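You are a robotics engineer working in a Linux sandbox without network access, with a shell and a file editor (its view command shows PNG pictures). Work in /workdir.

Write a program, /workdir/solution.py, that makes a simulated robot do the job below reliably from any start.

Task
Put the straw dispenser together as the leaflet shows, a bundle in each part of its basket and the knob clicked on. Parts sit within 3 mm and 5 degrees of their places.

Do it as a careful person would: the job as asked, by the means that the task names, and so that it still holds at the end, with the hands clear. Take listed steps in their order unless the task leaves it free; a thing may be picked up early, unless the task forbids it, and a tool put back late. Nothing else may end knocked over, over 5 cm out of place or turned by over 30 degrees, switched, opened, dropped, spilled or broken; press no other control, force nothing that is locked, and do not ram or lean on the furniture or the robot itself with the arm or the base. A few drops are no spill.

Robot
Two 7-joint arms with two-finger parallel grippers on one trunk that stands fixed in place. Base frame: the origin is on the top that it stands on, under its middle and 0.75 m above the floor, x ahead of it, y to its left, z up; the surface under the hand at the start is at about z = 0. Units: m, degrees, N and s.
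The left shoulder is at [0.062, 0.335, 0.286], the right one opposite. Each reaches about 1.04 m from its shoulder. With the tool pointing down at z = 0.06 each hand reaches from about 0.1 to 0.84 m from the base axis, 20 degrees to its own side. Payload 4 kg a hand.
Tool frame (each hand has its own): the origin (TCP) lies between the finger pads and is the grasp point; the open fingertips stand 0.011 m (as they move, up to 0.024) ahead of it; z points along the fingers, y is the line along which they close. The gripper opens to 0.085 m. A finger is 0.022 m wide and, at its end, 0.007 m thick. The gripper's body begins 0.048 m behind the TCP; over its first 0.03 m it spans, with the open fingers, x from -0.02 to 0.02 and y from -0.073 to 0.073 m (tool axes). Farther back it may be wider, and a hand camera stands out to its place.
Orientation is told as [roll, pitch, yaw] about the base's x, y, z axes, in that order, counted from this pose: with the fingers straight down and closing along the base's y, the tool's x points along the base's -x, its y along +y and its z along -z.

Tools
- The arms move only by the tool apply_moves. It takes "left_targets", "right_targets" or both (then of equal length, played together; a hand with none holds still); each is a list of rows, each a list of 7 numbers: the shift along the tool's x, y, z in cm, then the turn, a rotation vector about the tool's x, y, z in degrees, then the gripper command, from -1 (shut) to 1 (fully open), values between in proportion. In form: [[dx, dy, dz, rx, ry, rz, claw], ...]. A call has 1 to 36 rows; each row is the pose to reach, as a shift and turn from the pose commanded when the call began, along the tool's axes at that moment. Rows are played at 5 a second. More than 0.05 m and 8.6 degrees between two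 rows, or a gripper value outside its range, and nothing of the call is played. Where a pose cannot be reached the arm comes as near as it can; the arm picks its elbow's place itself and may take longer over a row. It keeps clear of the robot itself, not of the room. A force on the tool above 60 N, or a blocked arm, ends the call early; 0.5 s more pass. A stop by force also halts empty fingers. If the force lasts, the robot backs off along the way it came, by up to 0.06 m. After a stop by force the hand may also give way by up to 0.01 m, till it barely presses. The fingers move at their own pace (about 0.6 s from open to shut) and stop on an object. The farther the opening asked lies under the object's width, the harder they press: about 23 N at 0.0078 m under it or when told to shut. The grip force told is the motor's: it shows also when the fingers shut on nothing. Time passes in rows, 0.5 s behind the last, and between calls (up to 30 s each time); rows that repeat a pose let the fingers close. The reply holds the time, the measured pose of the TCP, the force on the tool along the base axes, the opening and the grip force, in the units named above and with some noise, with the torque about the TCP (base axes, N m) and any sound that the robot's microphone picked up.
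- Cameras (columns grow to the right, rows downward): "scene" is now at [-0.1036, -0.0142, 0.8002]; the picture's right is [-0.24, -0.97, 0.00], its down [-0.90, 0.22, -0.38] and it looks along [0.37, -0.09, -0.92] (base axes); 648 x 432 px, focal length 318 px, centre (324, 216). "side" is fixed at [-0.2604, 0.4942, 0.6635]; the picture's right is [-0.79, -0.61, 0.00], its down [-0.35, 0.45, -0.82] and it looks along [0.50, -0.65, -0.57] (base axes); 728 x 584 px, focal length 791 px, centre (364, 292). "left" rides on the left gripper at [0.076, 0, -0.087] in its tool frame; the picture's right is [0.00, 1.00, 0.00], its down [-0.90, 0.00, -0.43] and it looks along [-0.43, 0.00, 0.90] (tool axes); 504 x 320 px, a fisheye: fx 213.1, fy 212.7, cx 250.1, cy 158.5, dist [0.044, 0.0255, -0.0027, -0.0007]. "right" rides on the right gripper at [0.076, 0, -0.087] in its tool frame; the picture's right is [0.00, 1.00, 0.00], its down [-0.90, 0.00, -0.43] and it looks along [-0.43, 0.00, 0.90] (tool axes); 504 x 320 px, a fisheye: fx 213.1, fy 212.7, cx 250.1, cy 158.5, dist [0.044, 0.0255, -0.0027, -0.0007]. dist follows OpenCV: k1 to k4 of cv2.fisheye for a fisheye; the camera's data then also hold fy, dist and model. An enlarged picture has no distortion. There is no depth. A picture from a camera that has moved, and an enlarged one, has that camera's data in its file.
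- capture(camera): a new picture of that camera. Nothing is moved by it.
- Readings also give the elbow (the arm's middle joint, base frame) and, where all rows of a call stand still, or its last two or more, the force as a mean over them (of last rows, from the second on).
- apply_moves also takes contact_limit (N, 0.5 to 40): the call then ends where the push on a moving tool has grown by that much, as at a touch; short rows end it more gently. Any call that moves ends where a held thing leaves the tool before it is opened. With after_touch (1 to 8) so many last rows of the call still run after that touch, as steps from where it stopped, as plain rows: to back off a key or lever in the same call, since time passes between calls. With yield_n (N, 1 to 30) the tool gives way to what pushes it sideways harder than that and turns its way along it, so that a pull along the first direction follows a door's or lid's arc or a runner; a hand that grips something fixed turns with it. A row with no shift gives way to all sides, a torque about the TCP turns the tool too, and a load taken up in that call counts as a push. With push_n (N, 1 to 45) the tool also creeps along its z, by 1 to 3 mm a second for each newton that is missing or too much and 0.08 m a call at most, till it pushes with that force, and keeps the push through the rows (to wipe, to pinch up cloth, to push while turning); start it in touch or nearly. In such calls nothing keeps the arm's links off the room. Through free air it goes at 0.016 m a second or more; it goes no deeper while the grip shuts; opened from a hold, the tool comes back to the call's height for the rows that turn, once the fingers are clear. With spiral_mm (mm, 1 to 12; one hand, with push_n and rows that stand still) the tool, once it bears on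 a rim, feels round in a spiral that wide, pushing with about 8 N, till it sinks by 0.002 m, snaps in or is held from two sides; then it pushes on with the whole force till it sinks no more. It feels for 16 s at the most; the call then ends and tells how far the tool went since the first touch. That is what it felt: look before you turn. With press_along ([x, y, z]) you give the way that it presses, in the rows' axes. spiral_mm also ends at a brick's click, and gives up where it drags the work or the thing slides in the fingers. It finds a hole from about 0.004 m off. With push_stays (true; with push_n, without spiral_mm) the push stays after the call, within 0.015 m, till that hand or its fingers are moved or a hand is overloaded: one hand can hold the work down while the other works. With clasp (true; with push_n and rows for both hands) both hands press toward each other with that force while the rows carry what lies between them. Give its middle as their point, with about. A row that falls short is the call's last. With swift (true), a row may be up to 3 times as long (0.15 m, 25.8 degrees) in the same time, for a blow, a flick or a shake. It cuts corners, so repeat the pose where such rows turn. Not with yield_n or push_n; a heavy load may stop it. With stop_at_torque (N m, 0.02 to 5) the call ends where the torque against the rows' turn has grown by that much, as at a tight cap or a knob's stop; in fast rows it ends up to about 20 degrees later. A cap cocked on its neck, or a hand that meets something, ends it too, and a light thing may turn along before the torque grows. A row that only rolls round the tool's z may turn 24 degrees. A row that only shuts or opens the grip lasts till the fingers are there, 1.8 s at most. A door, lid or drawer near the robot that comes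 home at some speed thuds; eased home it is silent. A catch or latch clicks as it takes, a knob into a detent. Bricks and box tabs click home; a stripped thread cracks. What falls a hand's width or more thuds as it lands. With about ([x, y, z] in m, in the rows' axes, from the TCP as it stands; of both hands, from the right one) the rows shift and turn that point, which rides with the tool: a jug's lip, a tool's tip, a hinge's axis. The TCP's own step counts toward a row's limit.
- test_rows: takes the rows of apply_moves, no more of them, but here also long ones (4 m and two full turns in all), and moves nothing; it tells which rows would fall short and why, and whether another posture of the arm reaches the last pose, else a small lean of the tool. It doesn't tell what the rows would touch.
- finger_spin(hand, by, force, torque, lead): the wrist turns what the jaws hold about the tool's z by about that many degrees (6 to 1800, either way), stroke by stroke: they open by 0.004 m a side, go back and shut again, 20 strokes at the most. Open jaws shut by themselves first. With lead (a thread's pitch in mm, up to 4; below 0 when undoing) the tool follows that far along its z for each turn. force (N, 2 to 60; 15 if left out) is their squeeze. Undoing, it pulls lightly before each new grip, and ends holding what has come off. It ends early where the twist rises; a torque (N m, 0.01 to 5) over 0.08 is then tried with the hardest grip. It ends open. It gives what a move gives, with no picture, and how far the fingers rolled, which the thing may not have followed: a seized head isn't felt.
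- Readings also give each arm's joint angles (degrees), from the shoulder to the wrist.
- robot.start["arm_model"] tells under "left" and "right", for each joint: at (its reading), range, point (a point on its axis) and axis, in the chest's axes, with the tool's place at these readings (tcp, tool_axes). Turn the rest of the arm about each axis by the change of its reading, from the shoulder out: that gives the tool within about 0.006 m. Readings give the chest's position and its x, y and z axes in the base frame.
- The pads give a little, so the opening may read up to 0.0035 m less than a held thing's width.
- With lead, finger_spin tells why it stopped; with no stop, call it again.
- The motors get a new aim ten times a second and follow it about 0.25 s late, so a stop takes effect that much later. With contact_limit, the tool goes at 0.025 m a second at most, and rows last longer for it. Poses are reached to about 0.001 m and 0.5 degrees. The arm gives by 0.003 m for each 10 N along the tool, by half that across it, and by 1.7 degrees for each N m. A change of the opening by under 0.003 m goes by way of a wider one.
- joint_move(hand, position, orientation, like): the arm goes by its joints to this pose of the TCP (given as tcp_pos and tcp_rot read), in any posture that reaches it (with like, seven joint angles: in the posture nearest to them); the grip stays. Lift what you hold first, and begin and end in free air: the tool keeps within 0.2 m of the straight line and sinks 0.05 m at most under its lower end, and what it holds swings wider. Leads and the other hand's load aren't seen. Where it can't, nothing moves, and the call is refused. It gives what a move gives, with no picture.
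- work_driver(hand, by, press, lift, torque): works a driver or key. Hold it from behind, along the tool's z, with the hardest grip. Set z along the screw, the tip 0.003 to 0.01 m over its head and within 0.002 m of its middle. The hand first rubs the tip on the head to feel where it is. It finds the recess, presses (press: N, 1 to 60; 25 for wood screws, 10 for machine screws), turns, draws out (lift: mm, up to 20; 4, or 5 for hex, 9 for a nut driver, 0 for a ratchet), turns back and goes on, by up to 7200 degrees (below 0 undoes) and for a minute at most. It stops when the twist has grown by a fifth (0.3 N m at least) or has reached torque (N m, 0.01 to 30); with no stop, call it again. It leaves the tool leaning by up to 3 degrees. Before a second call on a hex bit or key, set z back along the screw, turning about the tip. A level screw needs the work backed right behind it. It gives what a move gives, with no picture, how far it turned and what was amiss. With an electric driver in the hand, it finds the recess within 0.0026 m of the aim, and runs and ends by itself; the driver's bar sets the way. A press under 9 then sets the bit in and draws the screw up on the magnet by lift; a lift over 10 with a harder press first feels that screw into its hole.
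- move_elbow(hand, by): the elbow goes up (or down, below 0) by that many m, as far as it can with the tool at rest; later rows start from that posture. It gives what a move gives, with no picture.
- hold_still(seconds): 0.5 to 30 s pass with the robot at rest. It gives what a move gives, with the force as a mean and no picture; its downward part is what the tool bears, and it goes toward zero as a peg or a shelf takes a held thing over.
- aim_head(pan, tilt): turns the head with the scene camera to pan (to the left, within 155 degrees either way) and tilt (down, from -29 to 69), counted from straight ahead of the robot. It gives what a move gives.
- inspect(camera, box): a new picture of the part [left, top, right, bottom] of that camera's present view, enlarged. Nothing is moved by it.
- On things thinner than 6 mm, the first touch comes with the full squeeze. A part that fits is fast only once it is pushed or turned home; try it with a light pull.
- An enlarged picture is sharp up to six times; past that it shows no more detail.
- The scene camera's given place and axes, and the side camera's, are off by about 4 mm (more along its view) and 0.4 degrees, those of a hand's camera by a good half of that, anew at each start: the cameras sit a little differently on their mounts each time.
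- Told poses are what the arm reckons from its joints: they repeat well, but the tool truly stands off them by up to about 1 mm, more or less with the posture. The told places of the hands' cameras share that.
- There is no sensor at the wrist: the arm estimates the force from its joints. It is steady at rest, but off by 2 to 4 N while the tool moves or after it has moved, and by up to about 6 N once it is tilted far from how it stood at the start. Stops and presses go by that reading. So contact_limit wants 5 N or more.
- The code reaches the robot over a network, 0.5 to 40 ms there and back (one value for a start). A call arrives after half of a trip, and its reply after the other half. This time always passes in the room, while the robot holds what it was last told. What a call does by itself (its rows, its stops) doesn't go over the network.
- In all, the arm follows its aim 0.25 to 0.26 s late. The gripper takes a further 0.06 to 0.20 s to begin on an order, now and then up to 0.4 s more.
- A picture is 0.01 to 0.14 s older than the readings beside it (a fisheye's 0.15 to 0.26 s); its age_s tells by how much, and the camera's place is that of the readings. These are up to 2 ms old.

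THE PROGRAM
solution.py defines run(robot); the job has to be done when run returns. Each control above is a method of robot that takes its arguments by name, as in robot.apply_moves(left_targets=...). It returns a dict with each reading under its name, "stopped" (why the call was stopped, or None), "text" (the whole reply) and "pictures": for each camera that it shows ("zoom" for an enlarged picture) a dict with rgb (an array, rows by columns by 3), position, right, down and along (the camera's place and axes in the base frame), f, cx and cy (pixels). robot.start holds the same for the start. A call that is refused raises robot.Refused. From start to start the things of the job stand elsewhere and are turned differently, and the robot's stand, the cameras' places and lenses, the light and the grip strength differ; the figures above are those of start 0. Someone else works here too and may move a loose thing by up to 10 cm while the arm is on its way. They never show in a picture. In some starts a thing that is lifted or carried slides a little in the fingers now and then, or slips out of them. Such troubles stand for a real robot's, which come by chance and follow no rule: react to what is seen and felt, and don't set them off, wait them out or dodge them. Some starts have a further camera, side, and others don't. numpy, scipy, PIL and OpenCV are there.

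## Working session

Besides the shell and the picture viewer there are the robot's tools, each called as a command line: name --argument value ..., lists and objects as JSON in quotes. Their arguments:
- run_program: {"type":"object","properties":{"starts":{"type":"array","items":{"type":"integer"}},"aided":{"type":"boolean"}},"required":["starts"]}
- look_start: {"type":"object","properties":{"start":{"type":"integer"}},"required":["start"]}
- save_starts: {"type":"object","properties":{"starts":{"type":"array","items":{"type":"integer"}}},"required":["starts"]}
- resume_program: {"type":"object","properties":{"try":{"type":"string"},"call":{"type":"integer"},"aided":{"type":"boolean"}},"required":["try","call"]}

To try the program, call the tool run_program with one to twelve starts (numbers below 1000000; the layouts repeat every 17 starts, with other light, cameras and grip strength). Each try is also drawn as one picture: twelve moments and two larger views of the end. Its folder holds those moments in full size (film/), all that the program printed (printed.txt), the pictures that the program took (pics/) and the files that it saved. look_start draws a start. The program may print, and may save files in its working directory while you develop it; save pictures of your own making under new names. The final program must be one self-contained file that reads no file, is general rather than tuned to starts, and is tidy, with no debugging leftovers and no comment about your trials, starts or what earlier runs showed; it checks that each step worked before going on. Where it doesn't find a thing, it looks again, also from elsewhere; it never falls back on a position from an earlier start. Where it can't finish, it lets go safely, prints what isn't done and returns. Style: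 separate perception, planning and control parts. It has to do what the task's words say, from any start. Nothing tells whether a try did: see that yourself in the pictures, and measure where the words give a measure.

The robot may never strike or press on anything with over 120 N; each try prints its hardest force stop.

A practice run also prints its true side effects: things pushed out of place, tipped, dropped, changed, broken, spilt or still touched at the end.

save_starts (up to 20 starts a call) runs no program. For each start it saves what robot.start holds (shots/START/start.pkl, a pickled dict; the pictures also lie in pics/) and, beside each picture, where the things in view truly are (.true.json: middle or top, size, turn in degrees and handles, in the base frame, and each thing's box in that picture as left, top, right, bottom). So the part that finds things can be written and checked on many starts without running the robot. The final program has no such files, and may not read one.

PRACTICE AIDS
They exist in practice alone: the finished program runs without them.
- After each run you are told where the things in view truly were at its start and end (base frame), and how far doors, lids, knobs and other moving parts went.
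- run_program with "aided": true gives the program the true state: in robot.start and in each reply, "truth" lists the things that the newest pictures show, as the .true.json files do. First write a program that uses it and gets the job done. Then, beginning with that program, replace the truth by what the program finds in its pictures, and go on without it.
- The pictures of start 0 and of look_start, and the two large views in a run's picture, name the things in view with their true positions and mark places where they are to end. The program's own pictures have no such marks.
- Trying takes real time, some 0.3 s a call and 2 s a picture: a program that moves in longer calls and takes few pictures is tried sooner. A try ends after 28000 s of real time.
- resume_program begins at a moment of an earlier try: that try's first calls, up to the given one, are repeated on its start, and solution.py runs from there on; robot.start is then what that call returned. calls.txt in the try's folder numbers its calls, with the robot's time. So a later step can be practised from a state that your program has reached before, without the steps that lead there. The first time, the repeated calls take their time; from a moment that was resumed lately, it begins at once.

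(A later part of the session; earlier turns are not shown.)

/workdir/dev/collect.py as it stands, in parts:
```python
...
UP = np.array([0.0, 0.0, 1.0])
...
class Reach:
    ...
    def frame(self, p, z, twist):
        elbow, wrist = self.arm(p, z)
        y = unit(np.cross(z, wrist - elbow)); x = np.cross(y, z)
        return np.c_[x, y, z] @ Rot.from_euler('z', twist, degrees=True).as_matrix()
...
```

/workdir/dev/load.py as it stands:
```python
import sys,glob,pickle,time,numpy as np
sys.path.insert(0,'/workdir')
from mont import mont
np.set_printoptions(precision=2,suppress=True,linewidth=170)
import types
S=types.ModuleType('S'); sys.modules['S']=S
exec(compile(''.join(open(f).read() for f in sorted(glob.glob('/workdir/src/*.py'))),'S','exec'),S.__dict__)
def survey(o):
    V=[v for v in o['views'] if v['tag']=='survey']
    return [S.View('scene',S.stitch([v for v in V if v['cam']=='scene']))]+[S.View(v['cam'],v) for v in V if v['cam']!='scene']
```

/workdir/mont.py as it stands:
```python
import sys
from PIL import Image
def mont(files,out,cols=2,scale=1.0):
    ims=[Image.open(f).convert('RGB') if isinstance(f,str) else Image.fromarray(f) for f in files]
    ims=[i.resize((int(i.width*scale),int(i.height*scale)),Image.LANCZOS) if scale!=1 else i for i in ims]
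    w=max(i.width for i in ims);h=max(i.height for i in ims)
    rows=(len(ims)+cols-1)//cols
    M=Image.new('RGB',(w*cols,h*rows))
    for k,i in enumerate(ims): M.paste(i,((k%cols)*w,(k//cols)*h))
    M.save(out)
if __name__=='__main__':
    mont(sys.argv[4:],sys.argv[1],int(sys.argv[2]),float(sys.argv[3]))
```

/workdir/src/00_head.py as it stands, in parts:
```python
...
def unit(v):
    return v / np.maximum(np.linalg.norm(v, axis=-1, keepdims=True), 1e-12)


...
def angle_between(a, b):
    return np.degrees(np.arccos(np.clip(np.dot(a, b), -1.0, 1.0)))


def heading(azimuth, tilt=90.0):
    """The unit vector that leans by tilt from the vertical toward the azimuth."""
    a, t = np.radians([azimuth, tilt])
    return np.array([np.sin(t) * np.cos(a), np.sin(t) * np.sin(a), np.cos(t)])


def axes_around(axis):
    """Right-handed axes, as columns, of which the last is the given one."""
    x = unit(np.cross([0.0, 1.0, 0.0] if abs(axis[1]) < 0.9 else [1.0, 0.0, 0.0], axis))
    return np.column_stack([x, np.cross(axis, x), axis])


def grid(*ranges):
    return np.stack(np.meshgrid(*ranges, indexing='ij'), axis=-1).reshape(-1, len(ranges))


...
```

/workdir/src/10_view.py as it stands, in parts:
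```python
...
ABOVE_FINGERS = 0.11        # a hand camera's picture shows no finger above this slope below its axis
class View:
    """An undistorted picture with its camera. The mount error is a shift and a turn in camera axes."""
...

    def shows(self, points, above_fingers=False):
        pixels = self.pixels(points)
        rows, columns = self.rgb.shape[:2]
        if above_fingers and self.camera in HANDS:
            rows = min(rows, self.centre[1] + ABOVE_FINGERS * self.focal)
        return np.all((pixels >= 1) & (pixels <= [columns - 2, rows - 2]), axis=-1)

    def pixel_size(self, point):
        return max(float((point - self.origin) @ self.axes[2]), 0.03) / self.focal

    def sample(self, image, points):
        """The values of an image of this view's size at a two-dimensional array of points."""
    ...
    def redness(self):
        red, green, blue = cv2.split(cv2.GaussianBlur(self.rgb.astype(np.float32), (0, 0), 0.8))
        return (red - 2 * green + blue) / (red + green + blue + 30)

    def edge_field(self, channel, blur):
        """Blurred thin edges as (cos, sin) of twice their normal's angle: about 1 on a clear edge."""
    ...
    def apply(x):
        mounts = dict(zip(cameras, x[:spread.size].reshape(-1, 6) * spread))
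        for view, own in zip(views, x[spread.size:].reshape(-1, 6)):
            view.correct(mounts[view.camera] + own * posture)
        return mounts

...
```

View /workdir/tmp/a.png

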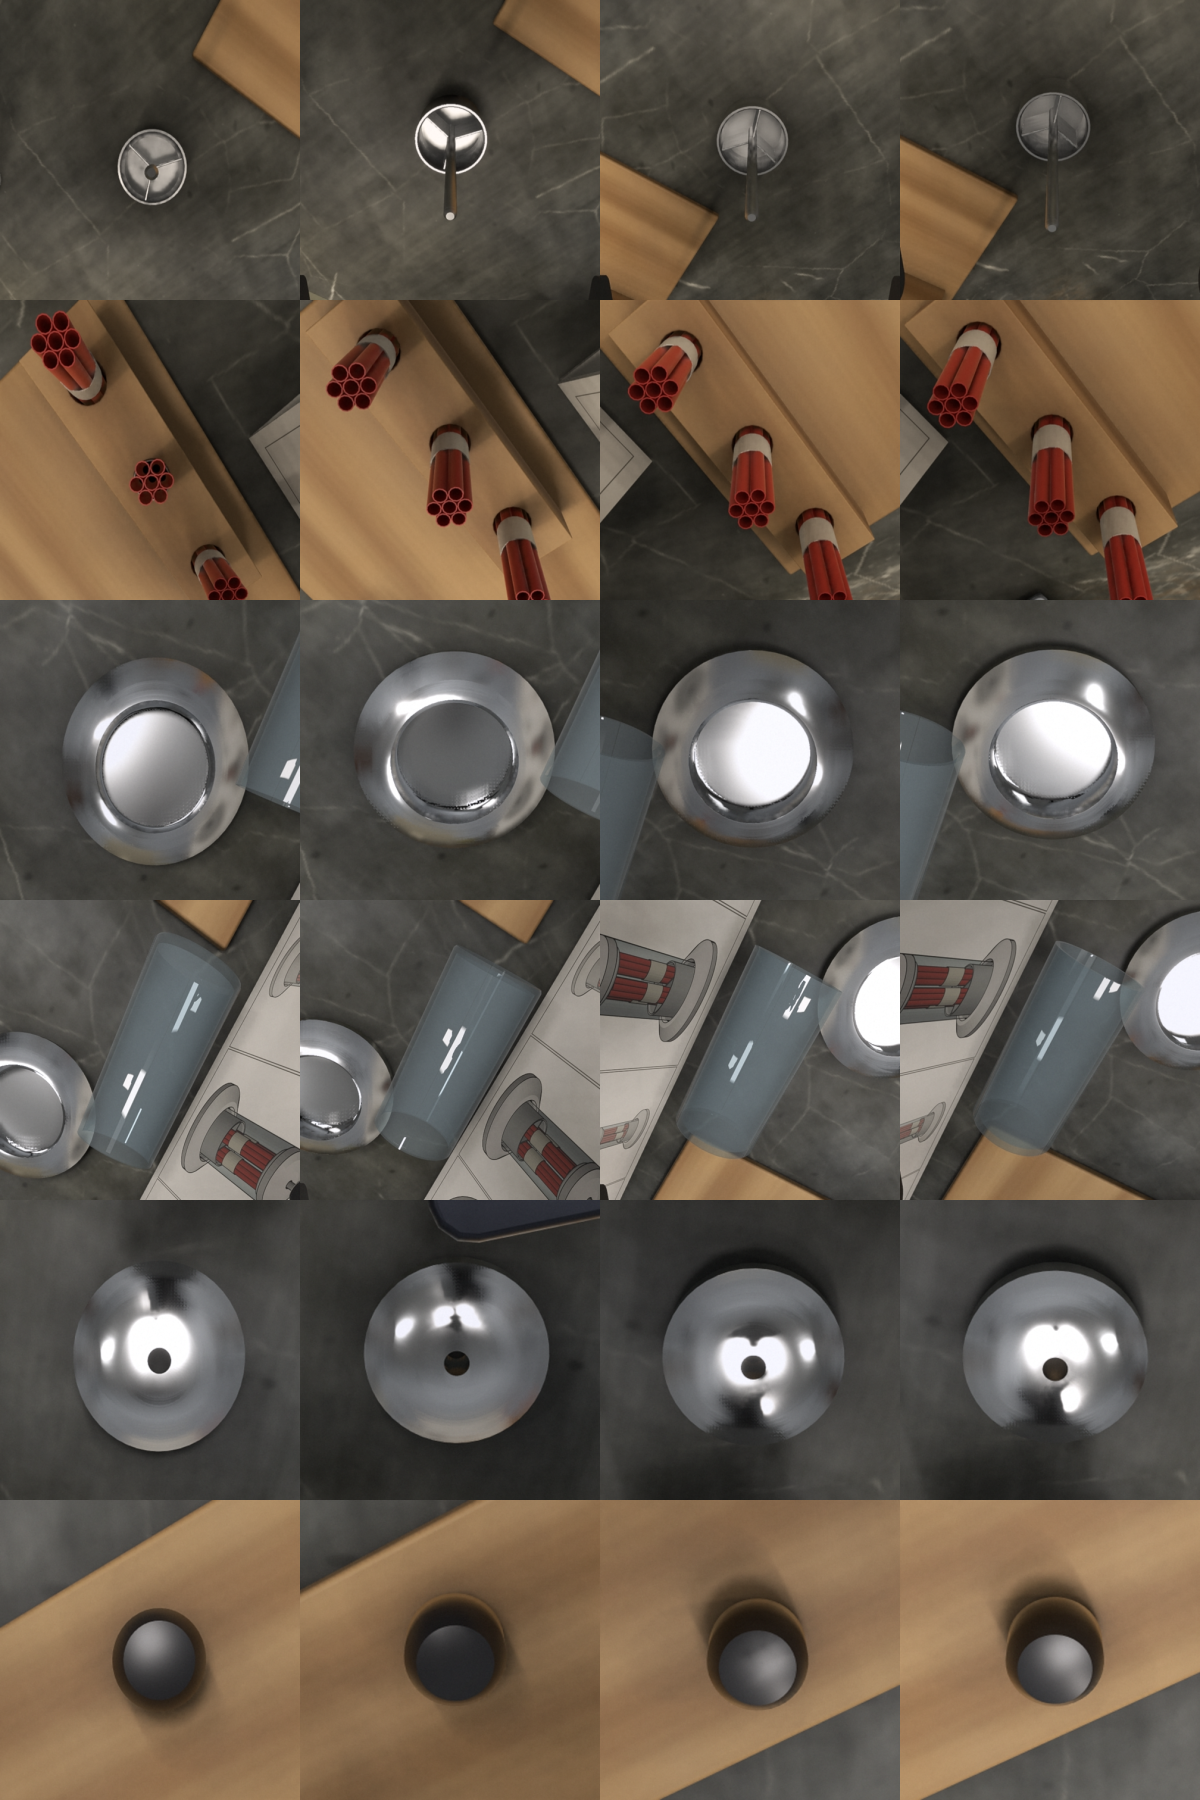

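```bash
cd /workdir; cat > src/20_shape.py <<'E'

# ---- The parts: solids of revolution, fitted to the edges in pictures ---------------------------------

class Shape:
    """The profile goes round the section as (radius, height, crease), in mm. The crease tells how well
    that circle shows where it is not on the outline."""
    CELL, RIM, POINTS = 0.25 * MM, 0.03, 160

    def __init__(self, profile, clear=False, channel='colour'):
        self.corners = np.array(profile, float)[:, :2] * MM
        self.creases = np.array(profile, float)[:, 2]
        self.radius, self.height = self.corners.max(axis=0)
        self.clear, self.channel = clear, channel
        self.contours = {}
        section = np.zeros(np.int32([self.height + 2 * self.RIM, self.radius + self.RIM] / np.float64(self.CELL)), np.uint8)
        cv2.fillPoly(section, [np.int32(np.round((self.corners + [0, self.RIM]) / self.CELL))], 1)
        self.distances = self.CELL * (ndimage.distance_transform_edt(1 - section) - ndimage.distance_transform_edt(section))

    def middle(self, place):
        return place.base + 0.5 * self.height * place.axis

    def top(self, place):
        return place.base + self.height * place.axis

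    def distance(self, place, points):
        """How far the points lie outside the part, up to about RIM."""
        height = (points - place.base) @ place.axis
        radius = np.sqrt(np.maximum(np.sum((points - place.base) ** 2, axis=-1) - height ** 2, 0))
        cells = [np.clip(v / self.CELL + 0.5, 0, n - 1).astype(int)
                 for v, n in zip((height + self.RIM, radius), self.distances.shape)]
        return self.distances[tuple(cells)]

    def resting(self, axis, ground):
        """The height of the part's middle when it rests on level ground with this axis."""
        across = np.sqrt(max(1 - axis[2] ** 2, 0))
        return ground + np.max(self.corners[:, 0] * across - (self.corners[:, 1] - self.height / 2) * axis[2])

    def skin(self, place, step=6 * MM):
        """Points all over the part's surface."""
        rings = [a + (b - a) * s for a, b in zip(self.corners, np.roll(self.corners, -1, axis=0))
                 for s in np.arange(0, 1, step / max(np.linalg.norm(b - a), step))]
        local = [[r * np.cos(a), r * np.sin(a), z] for r, z in rings
                 for a in np.linspace(0, 2 * np.pi, 1 + int(2 * np.pi * r / step), endpoint=False)]
        return place.base + np.array(local) @ axes_around(place.axis).T

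    def contour(self, slant, octave):
        """Points and tangents of the edges seen by a camera in the part's own x-z plane."""
        if (slant, octave) not in self.contours:
            eye = 2.0 ** (octave / 4) * heading(0, slant) + [0, 0, self.height / 2]
            points, tangents, weights = map(np.concatenate, zip(*self.circles(eye), *self.flanks(eye)))
            rays = unit(eye - points)
            weights = weights * np.linalg.norm(np.cross(rays, tangents), axis=1)
            if not self.clear:
                steps = np.geomspace(0.5 * MM, np.hypot(self.height, 2 * self.radius), 50)[:, None, None]
                hidden = self.distance(Place(np.zeros(3), UP), points + steps * rays).min(axis=0) < -2.5 * self.CELL
                weights[hidden] = 0
            chosen = np.searchsorted(np.cumsum(weights), (np.arange(self.POINTS) + 0.5) / self.POINTS * weights.sum())
            self.contours[slant, octave] = np.float32([points[chosen], tangents[chosen]])
        return self.contours[slant, octave]

    def circles(self, eye, count=120):
        angles = (np.arange(count) + 0.5) * 2 * np.pi / count
        outward = np.column_stack([np.cos(angles), np.sin(angles), np.zeros(count)])
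        sides = self.corners - np.roll(self.corners, 1, axis=0)
        for (radius, height), crease, before, after in zip(self.corners, self.creases, sides, np.roll(sides, -1, axis=0)):
            points = radius * outward + height * UP
            facing = [np.sum((eye - points) * (rise * outward - run * UP), axis=1) > 0 for run, rise in (before, after)]
            weights = np.where((facing[0] != facing[1]) & (not self.clear), 1.0, crease)
            yield points, np.cross(UP, outward), weights * 2 * np.pi * radius / count

    def flanks(self, eye, count=30):
        shares = (np.arange(count)[:, None] + 0.5) / count
        for (r0, z0), (r1, z1) in zip(self.corners, np.roll(self.corners, -1, axis=0)):
            if z1 > z0 and max(r0, r1) > 0:
                cosine = (r0 + (eye[2] - z0) * (r1 - r0) / (z1 - z0)) / max(eye[0], 1e-6)
                for sine in np.sqrt(1 - cosine ** 2) * np.array([1, -1]) if abs(cosine) < 1 else ():
                    start, end = np.array([[r0 * cosine, r0 * sine, z0], [r1 * cosine, r1 * sine, z1]])
                    yield (start + shares * (end - start), np.tile(unit(end - start), (count, 1)),
                           np.full(count, np.linalg.norm(end - start) / count))

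    def edges(self, eye, middles, axes, stride=1):
        """The contours for many places at once, in the base frame."""
        toward = eye - middles
        distance = np.linalg.norm(toward, axis=1)
        slants = np.degrees(np.arccos(np.clip(np.sum(toward * axes, axis=1) / distance, -1, 1)))
        keys = np.round(slants / 2).astype(int) * 100 + np.round(4 * np.log2(distance)).astype(int) + 50
        kinds, index = np.unique(keys, return_inverse=True)
        local = np.array([self.contour(2 * (k // 100), k % 100 - 50)[:, ::stride] for k in kinds])[index]
        y = unit(np.cross(axes, toward) + 1e-9)
        frames = np.float32(np.stack([np.cross(y, axes), y, axes], axis=1))
        return np.float32(middles - 0.5 * self.height * axes)[:, None] + local[:, 0] @ frames, local[:, 1] @ frames


def likeness(shape, views, middles, axes, blur, stride=1):
    """For each place, the share of the shape's edges that the views show: 1 at best, about 0 by chance."""
    total, count = np.zeros(len(middles)), np.zeros(len(middles))
    for view in views:
        near = np.flatnonzero(view.shows(middles, margin=-0.3))
        for batch in np.array_split(near, 1 + len(near) // 4000) if len(near) else ():
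            points, tangents = shape.edges(view.origin, middles[batch], axes[batch], stride)
            support, seen = view.support(points, tangents, shape.channel, blur)
            total[batch] += support.mean(axis=1)
            count[batch] += seen.mean(axis=1)
    return total / np.maximum(count, 0.7)


def climb(score, spread, blurs, samples=80):
    """Seeks the offsets, of about this spread, with the best score, while the blur is made finer."""
    random = np.random.default_rng(0)
    spread = np.asarray(spread, float)
    mean, cover = np.zeros(len(spread)), np.eye(len(spread))
    ranks = np.log(samples / 5 + 0.5) - np.log(np.arange(1, samples // 5 + 1))
    for blur in blurs:
        steps = random.standard_normal((samples // 2, len(spread))) @ np.linalg.cholesky(cover).T
        steps = np.concatenate([steps, -steps])
        best = steps[np.argsort(-score((mean + steps) * spread, blur))[:len(ranks)]]
        mean = mean + ranks @ best / ranks.sum()
        cover = 0.25 * cover + 0.75 * (best.T * ranks) @ best / ranks.sum() + 1e-9 * np.eye(len(spread))
    return mean * spread, float(score(mean[None] * spread, blurs[-1])[0])


def fit(shape, views, place, shifts, turns=(), blur=2 * MM, finest=0.3 * MM, rounds=14):
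    """Shifts and turns a shape about its middle to suit the views. Shifts and turns are vectors that
    give both a freedom and its likely size. Returns the place and its likeness."""
    shifts, turns = np.reshape(shifts, (-1, 3)), np.reshape(turns, (-1, 3))

    def moved(offsets):
        swing = Rotation.from_rotvec(offsets[:, len(shifts):] @ turns, degrees=True)
        return shape.middle(place) + offsets[:, :len(shifts)] @ shifts, swing.apply(place.axis)

    offsets, score = climb(lambda x, b: likeness(shape, views, *moved(x), b, 2 if b > 1.5 * finest else 1),
                           np.ones(len(shifts) + len(turns)), np.maximum(np.geomspace(blur, finest / 2, rounds), finest))
    (middle,), (axis,) = moved(offsets[None])
    return Place(middle - 0.5 * shape.height * axis, axis), score


FOOT = Shape([(0, 0, 0), (50, 0, 0.3), (50, 7, 0.3), (31, 22, 0.3), (29, 22, 1), (29, 8, 1), (0, 8, 0)])
JAR = Shape([(0, 0, 0), (26.5, 0, 1), (28, 1.5, 0), (28, 118, 1), (25.5, 118, 1), (25.5, 4, 0), (0, 4, 0)], clear=True)
BASKET = Shape([(0, 0, 0), (24.5, 0, 0.3), (24.5, 38, 1), (23, 38, 1), (23, 2, 0), (3, 2, 0), (3, 150, 0), (2, 152, 1), (0, 152, 0)])
BUNDLE = Shape([(0, 0, 0), (8.2, 0, 0), (8.2, 102, 0), (0, 102, 0)], channel='red')
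LID = Shape([(4, 0, 1), (25, 0, 0.5), (25, 6, 0), (28, 6, 0.3), (28, 12, 0.2), (20, 18, 0), (4, 22, 1)])
KNOB = Shape([(0, 0, 0), (9, 0, 0.7), (12, 4, 0.1), (12, 17.5, 0.1), (8.5, 24, 0.7), (0, 24, 0)])
E
python3 - <<'E'
import re
s=open('/workdir/src/10_view.py').read()
s=s.replace('''    def shows(self, points, above_fingers=False):
        pixels = self.pixels(points)
        rows, columns = self.rgb.shape[:2]
        if above_fingers and self.camera in HANDS:
            rows = min(rows, self.centre[1] + ABOVE_FINGERS * self.focal)
        return np.all((pixels >= 1) & (pixels <= [columns - 2, rows - 2]), axis=-1)
''','''    def shows(self, points, above_fingers=False, margin=0.005):
        pixels = self.pixels(points)
        rows, columns = self.rgb.shape[:2]
        if above_fingers and self.camera in HANDS:
            rows = min(rows, self.centre[1] + ABOVE_FINGERS * self.focal)
        return np.all(np.abs(pixels / [columns, rows] - 0.5) < 0.5 - margin, axis=-1)

    def support(self, points, tangents, channel, blur):
        """For rows of points, how well the picture has an edge along each tangent, and which are in view."""
        local, along = (points - np.float32(self.origin)) @ np.float32(self.axes.T), tangents @ np.float32(self.axes.T)
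        depth = np.maximum(local[..., 2], 1e-3)
        x, y = local[..., 0] / depth, local[..., 1] / depth
        dx, dy = along[..., 0] - x * along[..., 2], along[..., 1] - y * along[..., 2]
        columns, rows = x * self.focal + float(self.centre[0]), y * self.focal + float(self.centre[1])
        field = self.edge_field(channel, blur * self.focal / float(depth[:, 0].mean()))
        edge = cv2.remap(field, columns, rows, cv2.INTER_LINEAR)
        seen = (columns > 0) & (rows > 0) & (columns < field.shape[1] - 1) & (rows < field.shape[0] - 1)
        return (edge[..., 0] * (dy * dy - dx * dx) - edge[..., 1] * 2 * dx * dy) / (dx * dx + dy * dy + 1e-9), seen
''')
s=s.replace('''    def pixel_size(self, point):
        return max(float((point - self.origin) @ self.axes[2]), 0.03) / self.focal

''','')
open('/workdir/src/10_view.py','w').write(s)
E
cat >> dev/load.py <<'E'

import cv2
from scipy.spatial.transform import Rotation as Rot
SH=lambda:{'foot':S.FOOT,'jar':S.JAR,'basket':S.BASKET,'bundle':S.BUNDLE,'lid':S.LID,'knob':S.KNOB}
def draw(view,shape,place,col=(0,255,0),img=None,sc=1):
    img=cv2.resize(view.rgb,None,fx=sc,fy=sc,interpolation=cv2.INTER_CUBIC) if img is None else img
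    P,_=shape.edges(view.origin,shape.middle(place)[None],place.axis[None])
    for u in view.pixels(P[0]): cv2.circle(img,tuple(np.int32(np.round(((u+0.5)*sc-0.5)*16))),14,col,-1,cv2.LINE_AA,4)
    return img
def crop(view,shape,place,size=400,pad=1.15,extra=(),gain=1.0):
    P,_=shape.edges(view.origin,shape.middle(place)[None],place.axis[None]); u=view.pixels(P[0])
    c=(u.min(0)+u.max(0))/2; h=np.ptp(u,axis=0).max()/2*pad; sc=size/2/h
    M=np.array([[sc,0,size/2-sc*c[0]],[0,sc,size/2-sc*c[1]]])
    img=cv2.warpAffine(np.uint8(np.clip(view.rgb*float(gain),0,255)),M,(size,size),flags=cv2.INTER_CUBIC)
    for sh,pl,col in [(shape,place,(0,255,0)),*extra]:
        P,_=sh.edges(view.origin,sh.middle(pl)[None],pl.axis[None])
        for q in view.pixels(P[0])@M[:,:2].T+M[:,2]: cv2.circle(img,tuple(np.int32(np.round(q*16))),12,col,-1,cv2.LINE_AA,4)
    return img
def tile(ims,cols,out='/workdir/tmp/a.png'):
    ims=list(ims)
    while len(ims)%cols: ims.append(ims[0]*0)
    cv2.imwrite(out,np.vstack([np.hstack(ims[i:i+cols]) for i in range(0,len(ims),cols)])[...,::-1])
E
cat > tmp/t.py <<'E'
exec(open('/workdir/dev/load.py').read())
ims=[]; res={}
for st in (17,7,12,15):
    o=pickle.load(open(f'runs/011_start{st}/out.pkl','rb')); cal=pickle.load(open(f'tmp/cal{st}.pkl','rb'))
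    for n,sh in SH().items():
        V=[S.View(v['cam'],v,cal[v['cam']]) for v in o['views'] if v['tag']==n]
        if not V: continue
        T=[t for t in o['truth'] if t['name'].endswith(n)]; t=sorted(T,key=lambda t:t['centre'][1])[len(T)//2]
        c=np.array(t['centre']); t0=time.time()
        axs=[S.heading(a,t['tilt']) for a in (np.arange(0,360,5) if t['tilt'] else [0])]
        sc=S.likeness(sh,V,np.tile(c,(len(axs),1)),np.array(axs),1.5e-3); ax=axs[sc.argmax()]
        pl=S.Place(c-ax*sh.height/2,ax)
        pl,s=S.fit(sh,V,pl,np.eye(3)*1.5e-3,S.axes_around(ax).T[:2]*2 if t['tilt'] else ())
        print(st,n,'%.2f'%s,(sh.middle(pl)-c)*1000,t['tilt'],'%.1f'%S.angle_between(pl.axis,S.UP),'%.1fs'%(time.time()-t0))
        res[st,n]=(tuple(pl))
        if st==12 and n!='knob' or (st==7 and n=='knob'): ims+=[crop(v,sh,pl,400,gain=1.4) for v in V[::3]]
pickle.dump(res,open('tmp/fits.pkl','wb'))
tile(ims,4)
E
python3 tmp/t.py
```

```text
17 foot 0.47 [0.22 0.12 1.07] 0 0.0 0.5s
17 jar 0.54 [-0.42  0.07 -0.94] 90 89.9 0.4s
17 basket 0.66 [ 1.1   0.11 -2.47] 0 0.0 0.3s
17 bundle 0.19 [ 1.54 -0.04 -2.  ] 0 0.0 0.3s
17 lid 0.59 [-0.36  1.01  1.54] 0 0.0 0.5s
17 knob 0.68 [-0.28  0.68 -2.06] 0 0.0 0.5s
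7 foot 0.41 [ 0.14 -0.69  1.87] 0 0.0 0.4s
7 jar 0.42 [-0.2   1.69 -0.72] 9 8.3 0.3s
7 basket 0.63 [ 0.73 -0.31 -2.06] 0 0.0 0.3s
7 bundle 0.21 [-0.18  0.7  -0.93] 0 0.0 0.3s
7 lid 0.48 [-0.38  0.14  2.52] 0 0.0 0.5s
7 knob 0.55 [-0.43 -0.1  -1.54] 90 88.9 0.6s
12 foot 0.39 [ 1.33 -0.21  1.05] 0 0.0 0.4s
12 jar 0.43 [ 1.24 -0.05 -0.75] 0 0.0 0.3s
12 bundle 0.16 [-1.3  -1.21 -1.86] 0 0.0 0.3s
12 lid 0.51 [-1.07 -0.38  1.89] 0 0.0 0.4s
12 knob 0.46 [-1.05 -0.05 -1.71] 120 121.1 0.6s
15 foot 0.47 [-0.11  0.47  0.19] 0 0.0 0.4s
15 jar 0.50 [ 0.3   0.28 -1.16] 0 0.0 0.3s
15 basket 0.63 [ 0.53 -0.69 -2.84] 12 11.9 0.4s
15 bundle 0.18 [ 0.46  0.09 -1.94] 0 0.0 0.3s
15 lid 0.68 [-0.23  0.18  1.32] 0 0.0 0.4s
15 knob 0.64 [ 0.1   0.13 -2.01] 0 0.0 0.4s
```

View /workdir/tmp/a.png

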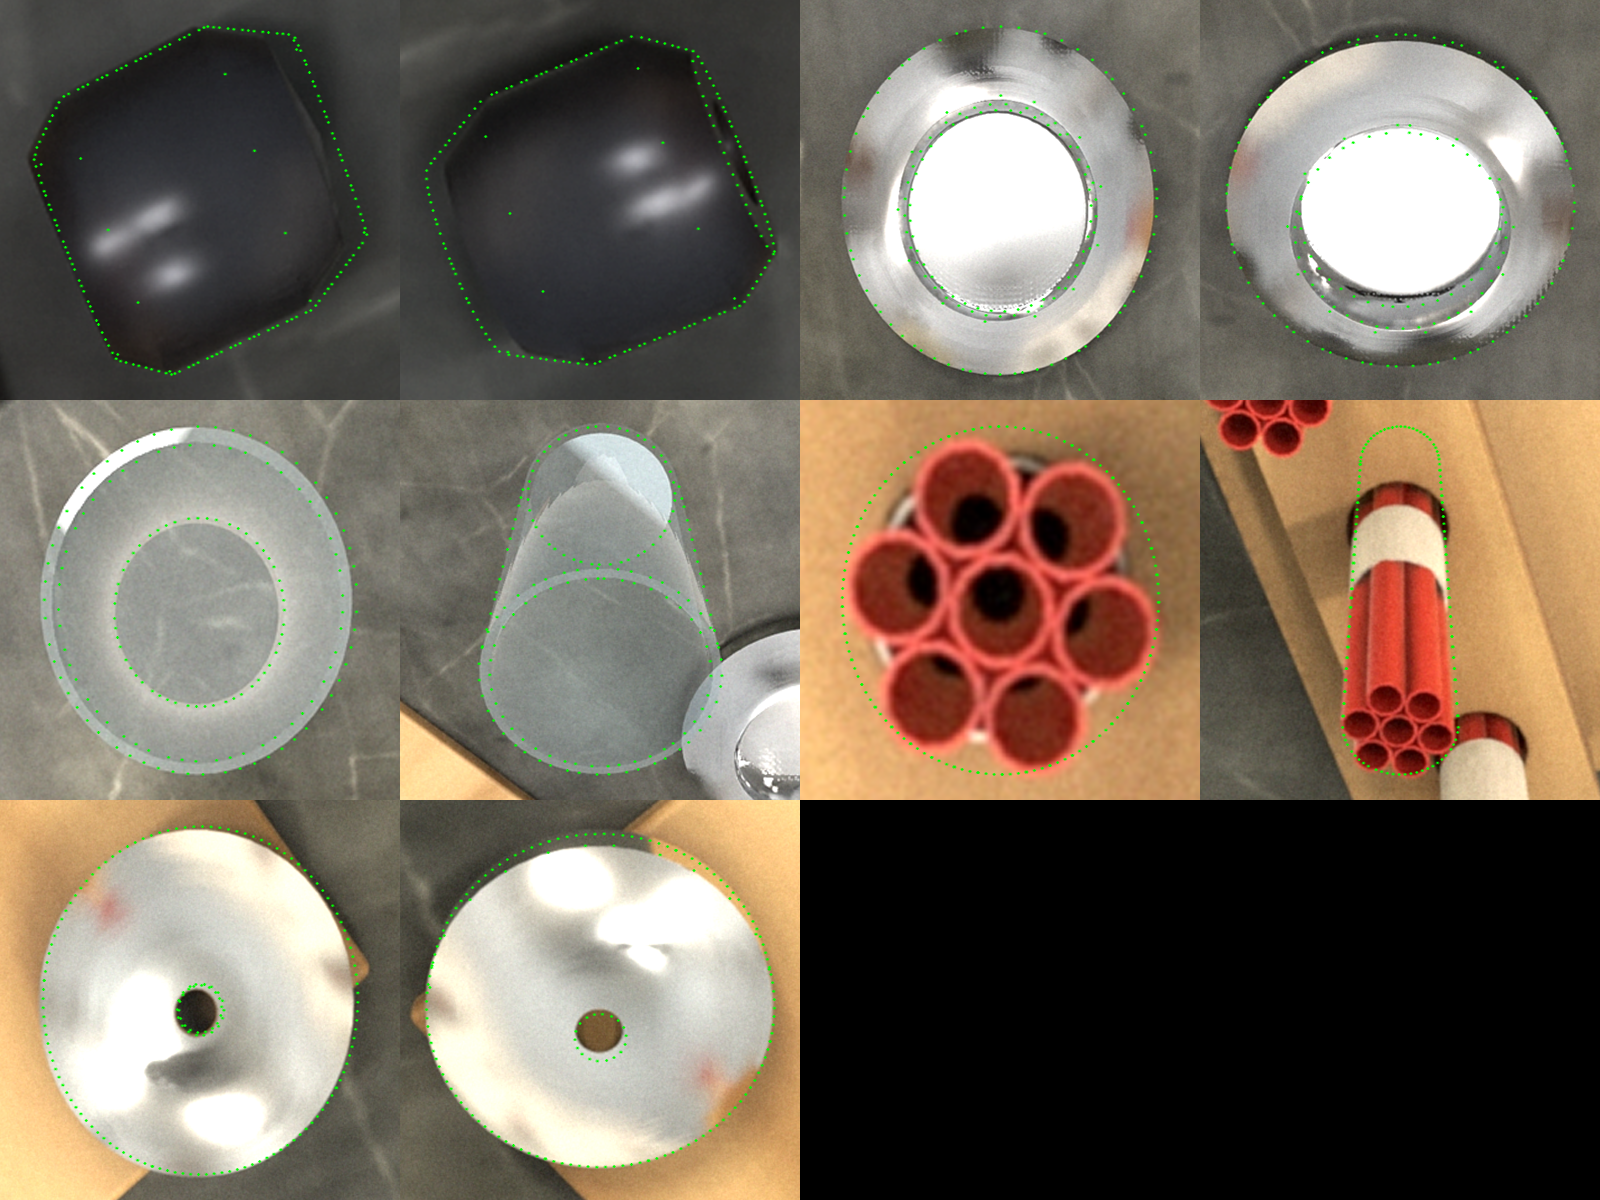

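```bash
cd /workdir; cat > tmp/t.py <<'E'
exec(open('/workdir/dev/load.py').read())
res=pickle.load(open('tmp/fits.pkl','rb'))
hole=S.Shape([(3.5,20,0),(3.5,22,1),(3.4,22,0)],clear=True)
for st in (17,7,12,15):
    o=pickle.load(open(f'runs/011_start{st}/out.pkl','rb')); cal=pickle.load(open(f'tmp/cal{st}.pkl','rb'))
    print(st,{k:(v*[1e3,1e3,1e3,1,1,1]).round(2) for k,v in cal.items()})
    for n,sh in SH().items():
        if n=='bundle' or (st,n) not in res: continue
        raw=[v for v in o['views'] if v['tag']==n]
        V=[S.View(v['cam'],v,cal[v['cam']]) for v in raw]
        t=[t for t in o['truth'] if t['name'].endswith(n)][0]; c=np.array(t['centre'])
        pl=S.Place(*res[st,n]); m=sh.middle(pl); pl=S.Place(pl.base+[0,0,c[2]-m[2]],pl.axis)
        out=[]
        for v,r in zip(V,raw):
            p2,s=S.fit(sh,[v],pl,np.eye(3)[:2]*1e-3,blur=1e-3)
            d=(sh.middle(p2)-c)*1000; R=r['tool'][1]
            out.append('%5.1f %5.1f (%.2f)'%(d@R[:,0],d@R[:,1],s))
        print('  %-7s'%n,V[0].camera[0],' | '.join(out), [r.get('age_s') for r in raw][:1])
E
python3 tmp/t.py
```

```text
17 {'left': array([ 0.93, -1.87, -5.  , -0.02,  0.32, -0.2 ]), 'right': array([-1.61, -0.7 ,  0.13, -0.  , -0.09,  0.04]), 'scene': array([ 1.03,  6.27,  9.97, -0.04,  0.12, -0.28])}
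  foot    r   0.0   0.4 (0.53) |  -0.5   0.1 (0.48) |  -0.7  -0.4 (0.47) |  -0.6  -0.3 (0.43) [0.2]
  jar     r   0.2  -0.3 (0.57) |   0.4  -0.8 (0.55) |  -0.1   0.3 (0.55) |   0.1   0.2 (0.50) [0.179]
  basket  l   0.9   0.8 (0.78) |   1.8   0.4 (0.63) |  -0.3  -0.2 (0.65) |  -0.1  -0.4 (0.59) [0.245]
  lid     r   0.6   1.2 (0.66) |  -0.1   0.6 (0.54) |  -1.5  -0.9 (0.49) |  -1.6  -0.9 (0.63) [0.205]
  knob    r   0.3   0.3 (0.65) |   1.5  -0.5 (0.67) |   0.2  -0.6 (0.74) |   0.3  -0.5 (0.73) [0.192]
7 {'left': array([-2.57, -0.88,  2.4 , -0.04, -0.13,  0.14]), 'right': array([-0.49,  0.17,  0.86,  0.12, -0.28,  0.2 ]), 'scene': array([ 2.84,  0.58,  2.14, -0.23,  0.22,  0.23])}
  foot    r   0.1  -0.3 (0.45) |  -0.9   0.3 (0.42) |   1.0  -0.3 (0.39) |   1.2   0.4 (0.34) [0.203]
  jar     l   1.7  -0.8 (0.50) |   1.9   0.0 (0.44) |  -1.2   0.5 (0.46) |  -1.1   0.6 (0.44) [0.215]
  basket  r  -0.7  -0.2 (0.83) |  -0.1   0.3 (0.64) |   1.5  -0.5 (0.67) |   1.6  -0.3 (0.65) [0.196]
  lid     l   0.4  -1.7 (0.49) |  -1.3  -0.3 (0.53) |  -1.1   0.3 (0.49) |   0.5   0.5 (0.60) [0.223]
  knob    l  -0.1  -0.6 (0.63) |  -0.0  -0.1 (0.51) |   1.0  -0.0 (0.72) |   0.8   0.4 (0.62) [0.217]
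12 {'left': array([-1.28, -1.1 , -1.07, -0.13, -0.25,  0.47]), 'right': array([-0.46,  1.05, -0.39, -0.02, -0.38,  0.31]), 'scene': array([ 2.89, -2.94,  5.63,  0.13, -0.  ,  0.39])}
  foot    r  -1.4  -0.6 (0.56) |  -1.3   0.4 (0.45) |   0.9  -0.7 (0.44) |   2.6  -0.3 (0.35) [0.173]
  jar     r  -0.9   0.0 (0.45) |  -0.5   1.0 (0.49) |   1.2  -1.0 (0.48) |   1.4  -0.8 (0.46) [0.189]
  lid     l  -1.5  -1.2 (0.68) |  -1.8  -0.7 (0.55) |   0.1   0.3 (0.51) |  -0.0   0.3 (0.50) [0.176]
  knob    l  -1.2  -1.1 (0.50) |  -0.6  -0.3 (0.51) |   1.5   0.3 (0.51) |   1.8   0.3 (0.42) [0.163]
15 {'left': array([ 0.18, -1.16, -0.39, -0.03,  0.18,  0.03]), 'right': array([ 1.7 , -0.75, -3.75,  0.06, -0.04, -0.08]), 'scene': array([-2.3 ,  0.45,  4.68, -0.38, -0.18, -0.25])}
  foot    r   0.4  -0.3 (0.59) |   0.5  -0.1 (0.46) |  -0.7  -0.1 (0.45) |   2.2  -0.7 (0.38) [0.198]
  jar     r  -0.1   0.5 (0.44) |   0.4   0.2 (0.50) |   0.6  -0.4 (0.53) |   1.1  -0.4 (0.48) [0.186]
  basket  l  -0.3   0.6 (0.64) |   0.4   0.7 (0.62) |   1.0  -1.1 (0.55) |   1.4  -0.8 (0.52) [0.203]
  lid     r   0.3  -0.0 (0.76) |  -0.3  -0.1 (0.58) |  -0.7  -0.3 (0.59) |  -1.0  -0.2 (0.68) [0.185]
  knob    r   0.1  -0.0 (0.67) |   0.5  -0.2 (0.66) |   0.5  -0.2 (0.69) |   0.9  -0.4 (0.69) [0.188]
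```

```bash
cd /workdir; cat > tmp/t.py <<'E'
exec(open('/workdir/dev/load.py').read())
import matplotlib
E
python3 tmp/t.py; cat > tmp/t.py <<'E'
exec(open('/workdir/dev/load.py').read())
res=pickle.load(open('tmp/fits.pkl','rb'))
data={}
for st in (17,7,12,15):
    o=pickle.load(open(f'runs/011_start{st}/out.pkl','rb')); cal=pickle.load(open(f'tmp/cal{st}.pkl','rb'))
    for n,sh in SH().items():
        if n=='bundle' or (st,n) not in res: continue
        V=[S.View(v['cam'],v,cal[v['cam']]) for v in o['views'] if v['tag']==n]
        t=[t for t in o['truth'] if t['name'].endswith(n)][0]; c=np.array(t['centre'])
        pl=S.Place(*res[st,n]); m=sh.middle(pl); pl=S.Place(pl.base+[0,0,c[2]-m[2]],pl.axis)
        data.setdefault(n,[]).append([V,pl,t['tilt']])
prof={'foot':(lambda p:[(0,0,0),(p[0],0,0.3),(p[0],p[1],0.5),(p[2],p[3],0.3),(p[4],p[3],1),(p[5],p[6],1),(0,p[6],0)],[50,5,31,22,29,29,8]),
'jar':(lambda p:[(0,0,0),(p[0],0,1),(p[1],p[2],0),(p[1],p[3],1),(p[4],p[3],1),(p[4],4,0),(0,4,0)],[26.5,28,1.5,118,25.5]),
'basket':(lambda p:[(0,0,0),(p[0],0,0.3),(p[0],p[1],1),(p[2],p[1],1),(p[2],2,0),(p[3],2,0),(p[3],p[4],0),(p[5],p[6],1),(0,p[6],0)],[24.5,38,23,3,150,2,152]),
'lid':(lambda p:[(p[0],0,0.5),(25,0,0.5),(25,6,0),(p[1],6,0.3),(p[1],p[2],0.5),(20,18,0),(p[0],p[3],1)],[3.5,28,12,22]),
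'knob':(lambda p:[(0,0,0),(p[0],p[5],0.7),(p[1],p[2],0.1),(p[1],p[3],0.1),(p[4],p[6],0.7),(0,p[6],0)],[9,12,4,17.5,8.5,0.01,22.5])}
for n,(f,p) in prof.items():
    p=np.array(p,float); mk=lambda p:S.Shape(f(p),clear=n=='jar')
    def sc(p):
        sh=mk(p); return np.mean([S.likeness(sh,V,sh.middle(pl)[None],pl.axis[None],0.3e-3)[0] for V,pl,_ in data[n]])
    for step in (2,1,0.5,0.25):
        sh=mk(p)
        for d in data[n]: d[1]=S.fit(sh,d[0],d[1],np.eye(3)[:2]*0.7e-3,S.axes_around(d[1].axis).T[:2]*0.7 if d[2] else (),blur=0.8e-3,rounds=8)[0]
        best=sc(p)
        for i in range(len(p)):
            for sg in (1,-1):
                while True:
                    q=p.copy(); q[i]+=sg*step*(0.5 if n!='foot' else 1)
                    if q[i]<0: break
                    s=sc(q)
                    if s<=best+1e-4: break
                    p,best=q,s
    print(n,p,'%.2f'%best,flush=True)
E
time python3 tmp/t.py
```

```text
foot [50.    7.5  31.   19.25 28.75 28.75  5.75] 0.48
jar [ 27.75  27.88   1.5  117.25  25.88] 0.49
basket [ 24.5   35.5   23.12   3.   150.38   1.75 152.25] 0.66
lid [ 3.62 28.   13.88 21.  ] 0.65
knob [ 8.5  11.88  3.88 15.88  9.    0.01 22.  ] 0.64Traceback (most recent call last):
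  File "/workdir/tmp/t.py", line 2, in <module>
    import matplotlib
ModuleNotFoundError: No module named 'matplotlib'

real	0m15.915s
user	0m15.277s
sys	0m0.965s
```

```bash
cd /workdir; cat > tmp/t2.py <<'E'
exec(open('/workdir/tmp/t.py').read().split("for n,(f,p) in prof.items():")[0])
P={'foot':[50,7.5,31,19.25,28.75,28.75,5.75],'jar':[27.75,27.88,1.5,117.25,25.88],'basket':[24.5,35.5,23.12,3,150.38,1.75,152.25],'lid':[3.62,28,13.88,21],'knob':[8.5,11.88,3.88,15.88,9,0.01,22]}
ims=[]
a=np.radians(np.arange(0,360,4.)); 
for n,(r0,z0) in (('foot',(22,-4)),('lid',(0,-4)),('knob',(0,-4)),('basket',(0,18)),('jar',(10,-10)),('jar',(10,100))):
    sh=S.Shape(prof[n][0](P[n]),clear=n=='jar')
    rs=r0+np.arange(0,32,0.25); zs=z0+np.arange(0,32,0.25); M=np.zeros((len(zs),len(rs))); k=0
    for V,pl,t in data[n]:
        pl=S.fit(sh,V,pl,np.eye(3)[:2]*0.7e-3,S.axes_around(pl.axis).T[:2]*0.7 if t else (),blur=0.8e-3,rounds=8)[0]
        A=S.axes_around(pl.axis); out=np.c_[np.cos(a),np.sin(a),0*a]@A.T; tan=np.cross(pl.axis,out)
        G=S.grid(zs,rs)*1e-3
        pts=np.float32(pl.base+G[:,None,0:1]*pl.axis+G[:,None,1:2]*out)
        for v in V:
            M+=v.support(pts,np.float32(np.broadcast_to(tan,pts.shape)),'colour',0.25e-3)[0].mean(1).reshape(M.shape); k+=1
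    M/=k; im=cv2.applyColorMap(np.uint8(np.clip(M/0.7,0,1)*255),cv2.COLORMAP_INFERNO)[::-1,:,::-1]
    im=cv2.resize(im,None,fx=4,fy=4,interpolation=cv2.INTER_LINEAR).copy()
    for z in range(z0+(-z0)%4,z0+32,4): y=int(512-2-(z-z0)*16); cv2.line(im,(0,y),(512,y),(70,70,70)); cv2.putText(im,str(z),(0,y),0,0.45,(255,255,255))
    for r in range(r0+(-r0)%4,r0+32,4): x=int(2+(r-r0)*16); cv2.line(im,(x,0),(x,512),(70,70,70)); cv2.putText(im,str(r),(x,505),0,0.45,(255,255,255))
    cv2.putText(im,n,(200,20),0,0.7,(0,255,0)); ims.append(im)
tile(ims,3)
E
time python3 tmp/t2.py
```

```text
real	0m12.237s
user	0m11.139s
sys	0m1.929s
```

View /workdir/tmp/a.png

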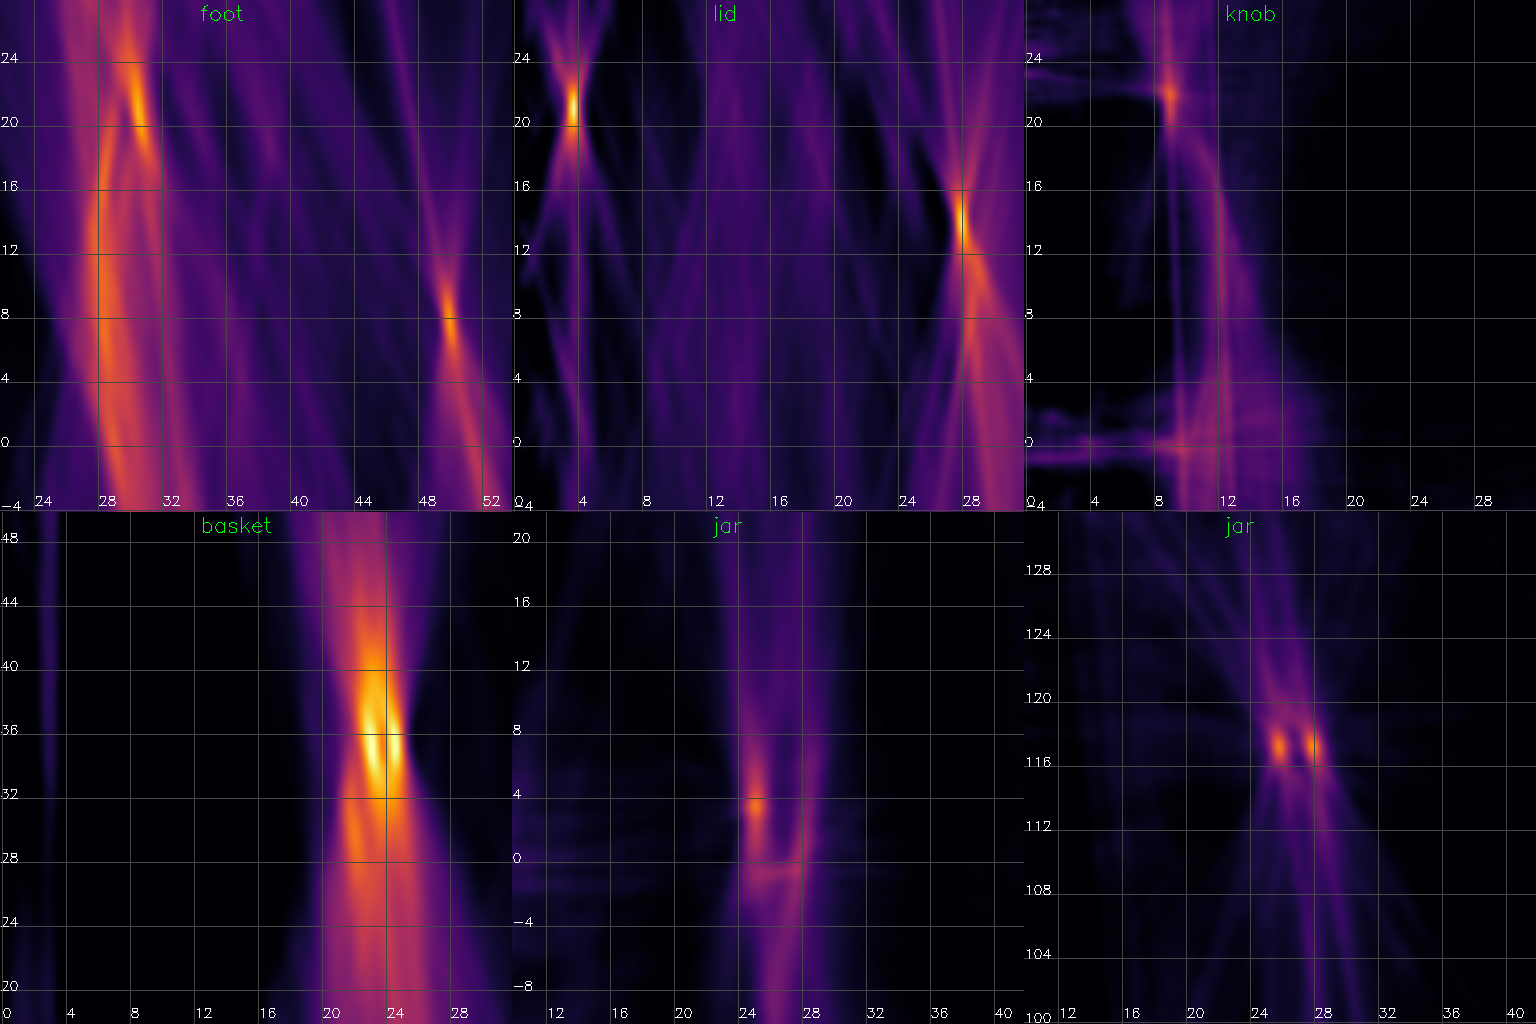

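```bash
cd /workdir; python3 - <<'E'
s=open('/workdir/src/20_shape.py').read()
i=s.index('FOOT = Shape')
s=s[:i]+'''FOOT = Shape([(0, 0, 0), (50, 0, 0.2), (50, 8, 1), (30.5, 22, 1), (28.5, 20, 0.3), (28.5, 8, 0.5), (0, 8, 0)], outline=0.25)
JAR = Shape([(0, 0, 0), (28, 0, 0.5), (28, 118, 1), (25.8, 118, 1), (25, 116, 0), (25, 4, 1), (0, 4, 0)], clear=True)
BASKET = Shape([(0, 0, 0), (24.5, 0, 0.1), (24.5, 36, 1), (23, 36, 1), (23, 2, 0), (3, 2, 0), (3, 150.5, 0), (1.8, 152, 1), (0, 152, 0)], outline=0.6)
BUNDLE = Shape([(0, 0, 0), (7.9, 0, 0), (7.9, 102, 0), (0, 102, 0)], channel='red')
LID = Shape([(3.6, 0, 1), (24.5, 0, 0.3), (24.5, 6, 0), (28, 6, 0.2), (28, 14, 1), (18, 19.5, 0), (3.6, 21.7, 2)], outline=0.3)
KNOB = Shape([(0, 4, 0), (3.5, 4, 0), (3.5, 0, 0.7), (8.5, 0, 0.7), (12, 4, 0.1), (12, 16, 0.1), (9, 22, 1), (0, 22, 0)])
'''
s=s.replace("def __init__(self, profile, clear=False, channel='colour'):","def __init__(self, profile, outline=1.0, clear=False, channel='colour'):")
s=s.replace("self.clear, self.channel = clear, channel","self.outline, self.clear, self.channel = outline, clear, channel")
s=s.replace("weights = np.where((facing[0] != facing[1]) & (not self.clear), 1.0, crease)","weights = np.maximum(crease, self.outline * (facing[0] != facing[1]) * (not self.clear))")
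s=s.replace("np.full(count, np.linalg.norm(end - start) / count))","np.full(count, self.outline * np.linalg.norm(end - start) / count))")
open('/workdir/src/20_shape.py','w').write(s)
E
cat > tmp/t.py <<'E'
exec(open('/workdir/dev/load.py').read())
st=12
o=pickle.load(open(f'runs/011_start{st}/out.pkl','rb')); cal=pickle.load(open(f'tmp/cal{st}.pkl','rb'))
ims=[]
def em(v,ch,b): return np.repeat(np.uint8(np.clip(np.linalg.norm(v.edge_field(ch,b),axis=2),0,1)*255)[...,None],3,2)
V=[S.View(v['cam'],v,cal[v['cam']]) for v in o['views'] if v['tag']=='bundle']
ims+=[np.repeat(np.uint8(np.clip(V[1].redness()*500,0,255))[...,None],3,2),em(V[1],'red',1),em(V[1],'colour',1)]
for n in('knob','jar','lid'):
    v=[S.View(v['cam'],v,cal[v['cam']]) for v in o['views'] if v['tag']==n][1]; ims.append(em(v,'colour',1))
tile(ims,3)
sv=survey(o)[0]; print(sv.rgb.shape,sv.focal)
cv2.imwrite('tmp/b.png',np.vstack([sv.rgb[...,::-1],em(sv,'colour',1)]))
E
python3 tmp/t.py
```

```text
(811, 1387, 3) 1101.725
```

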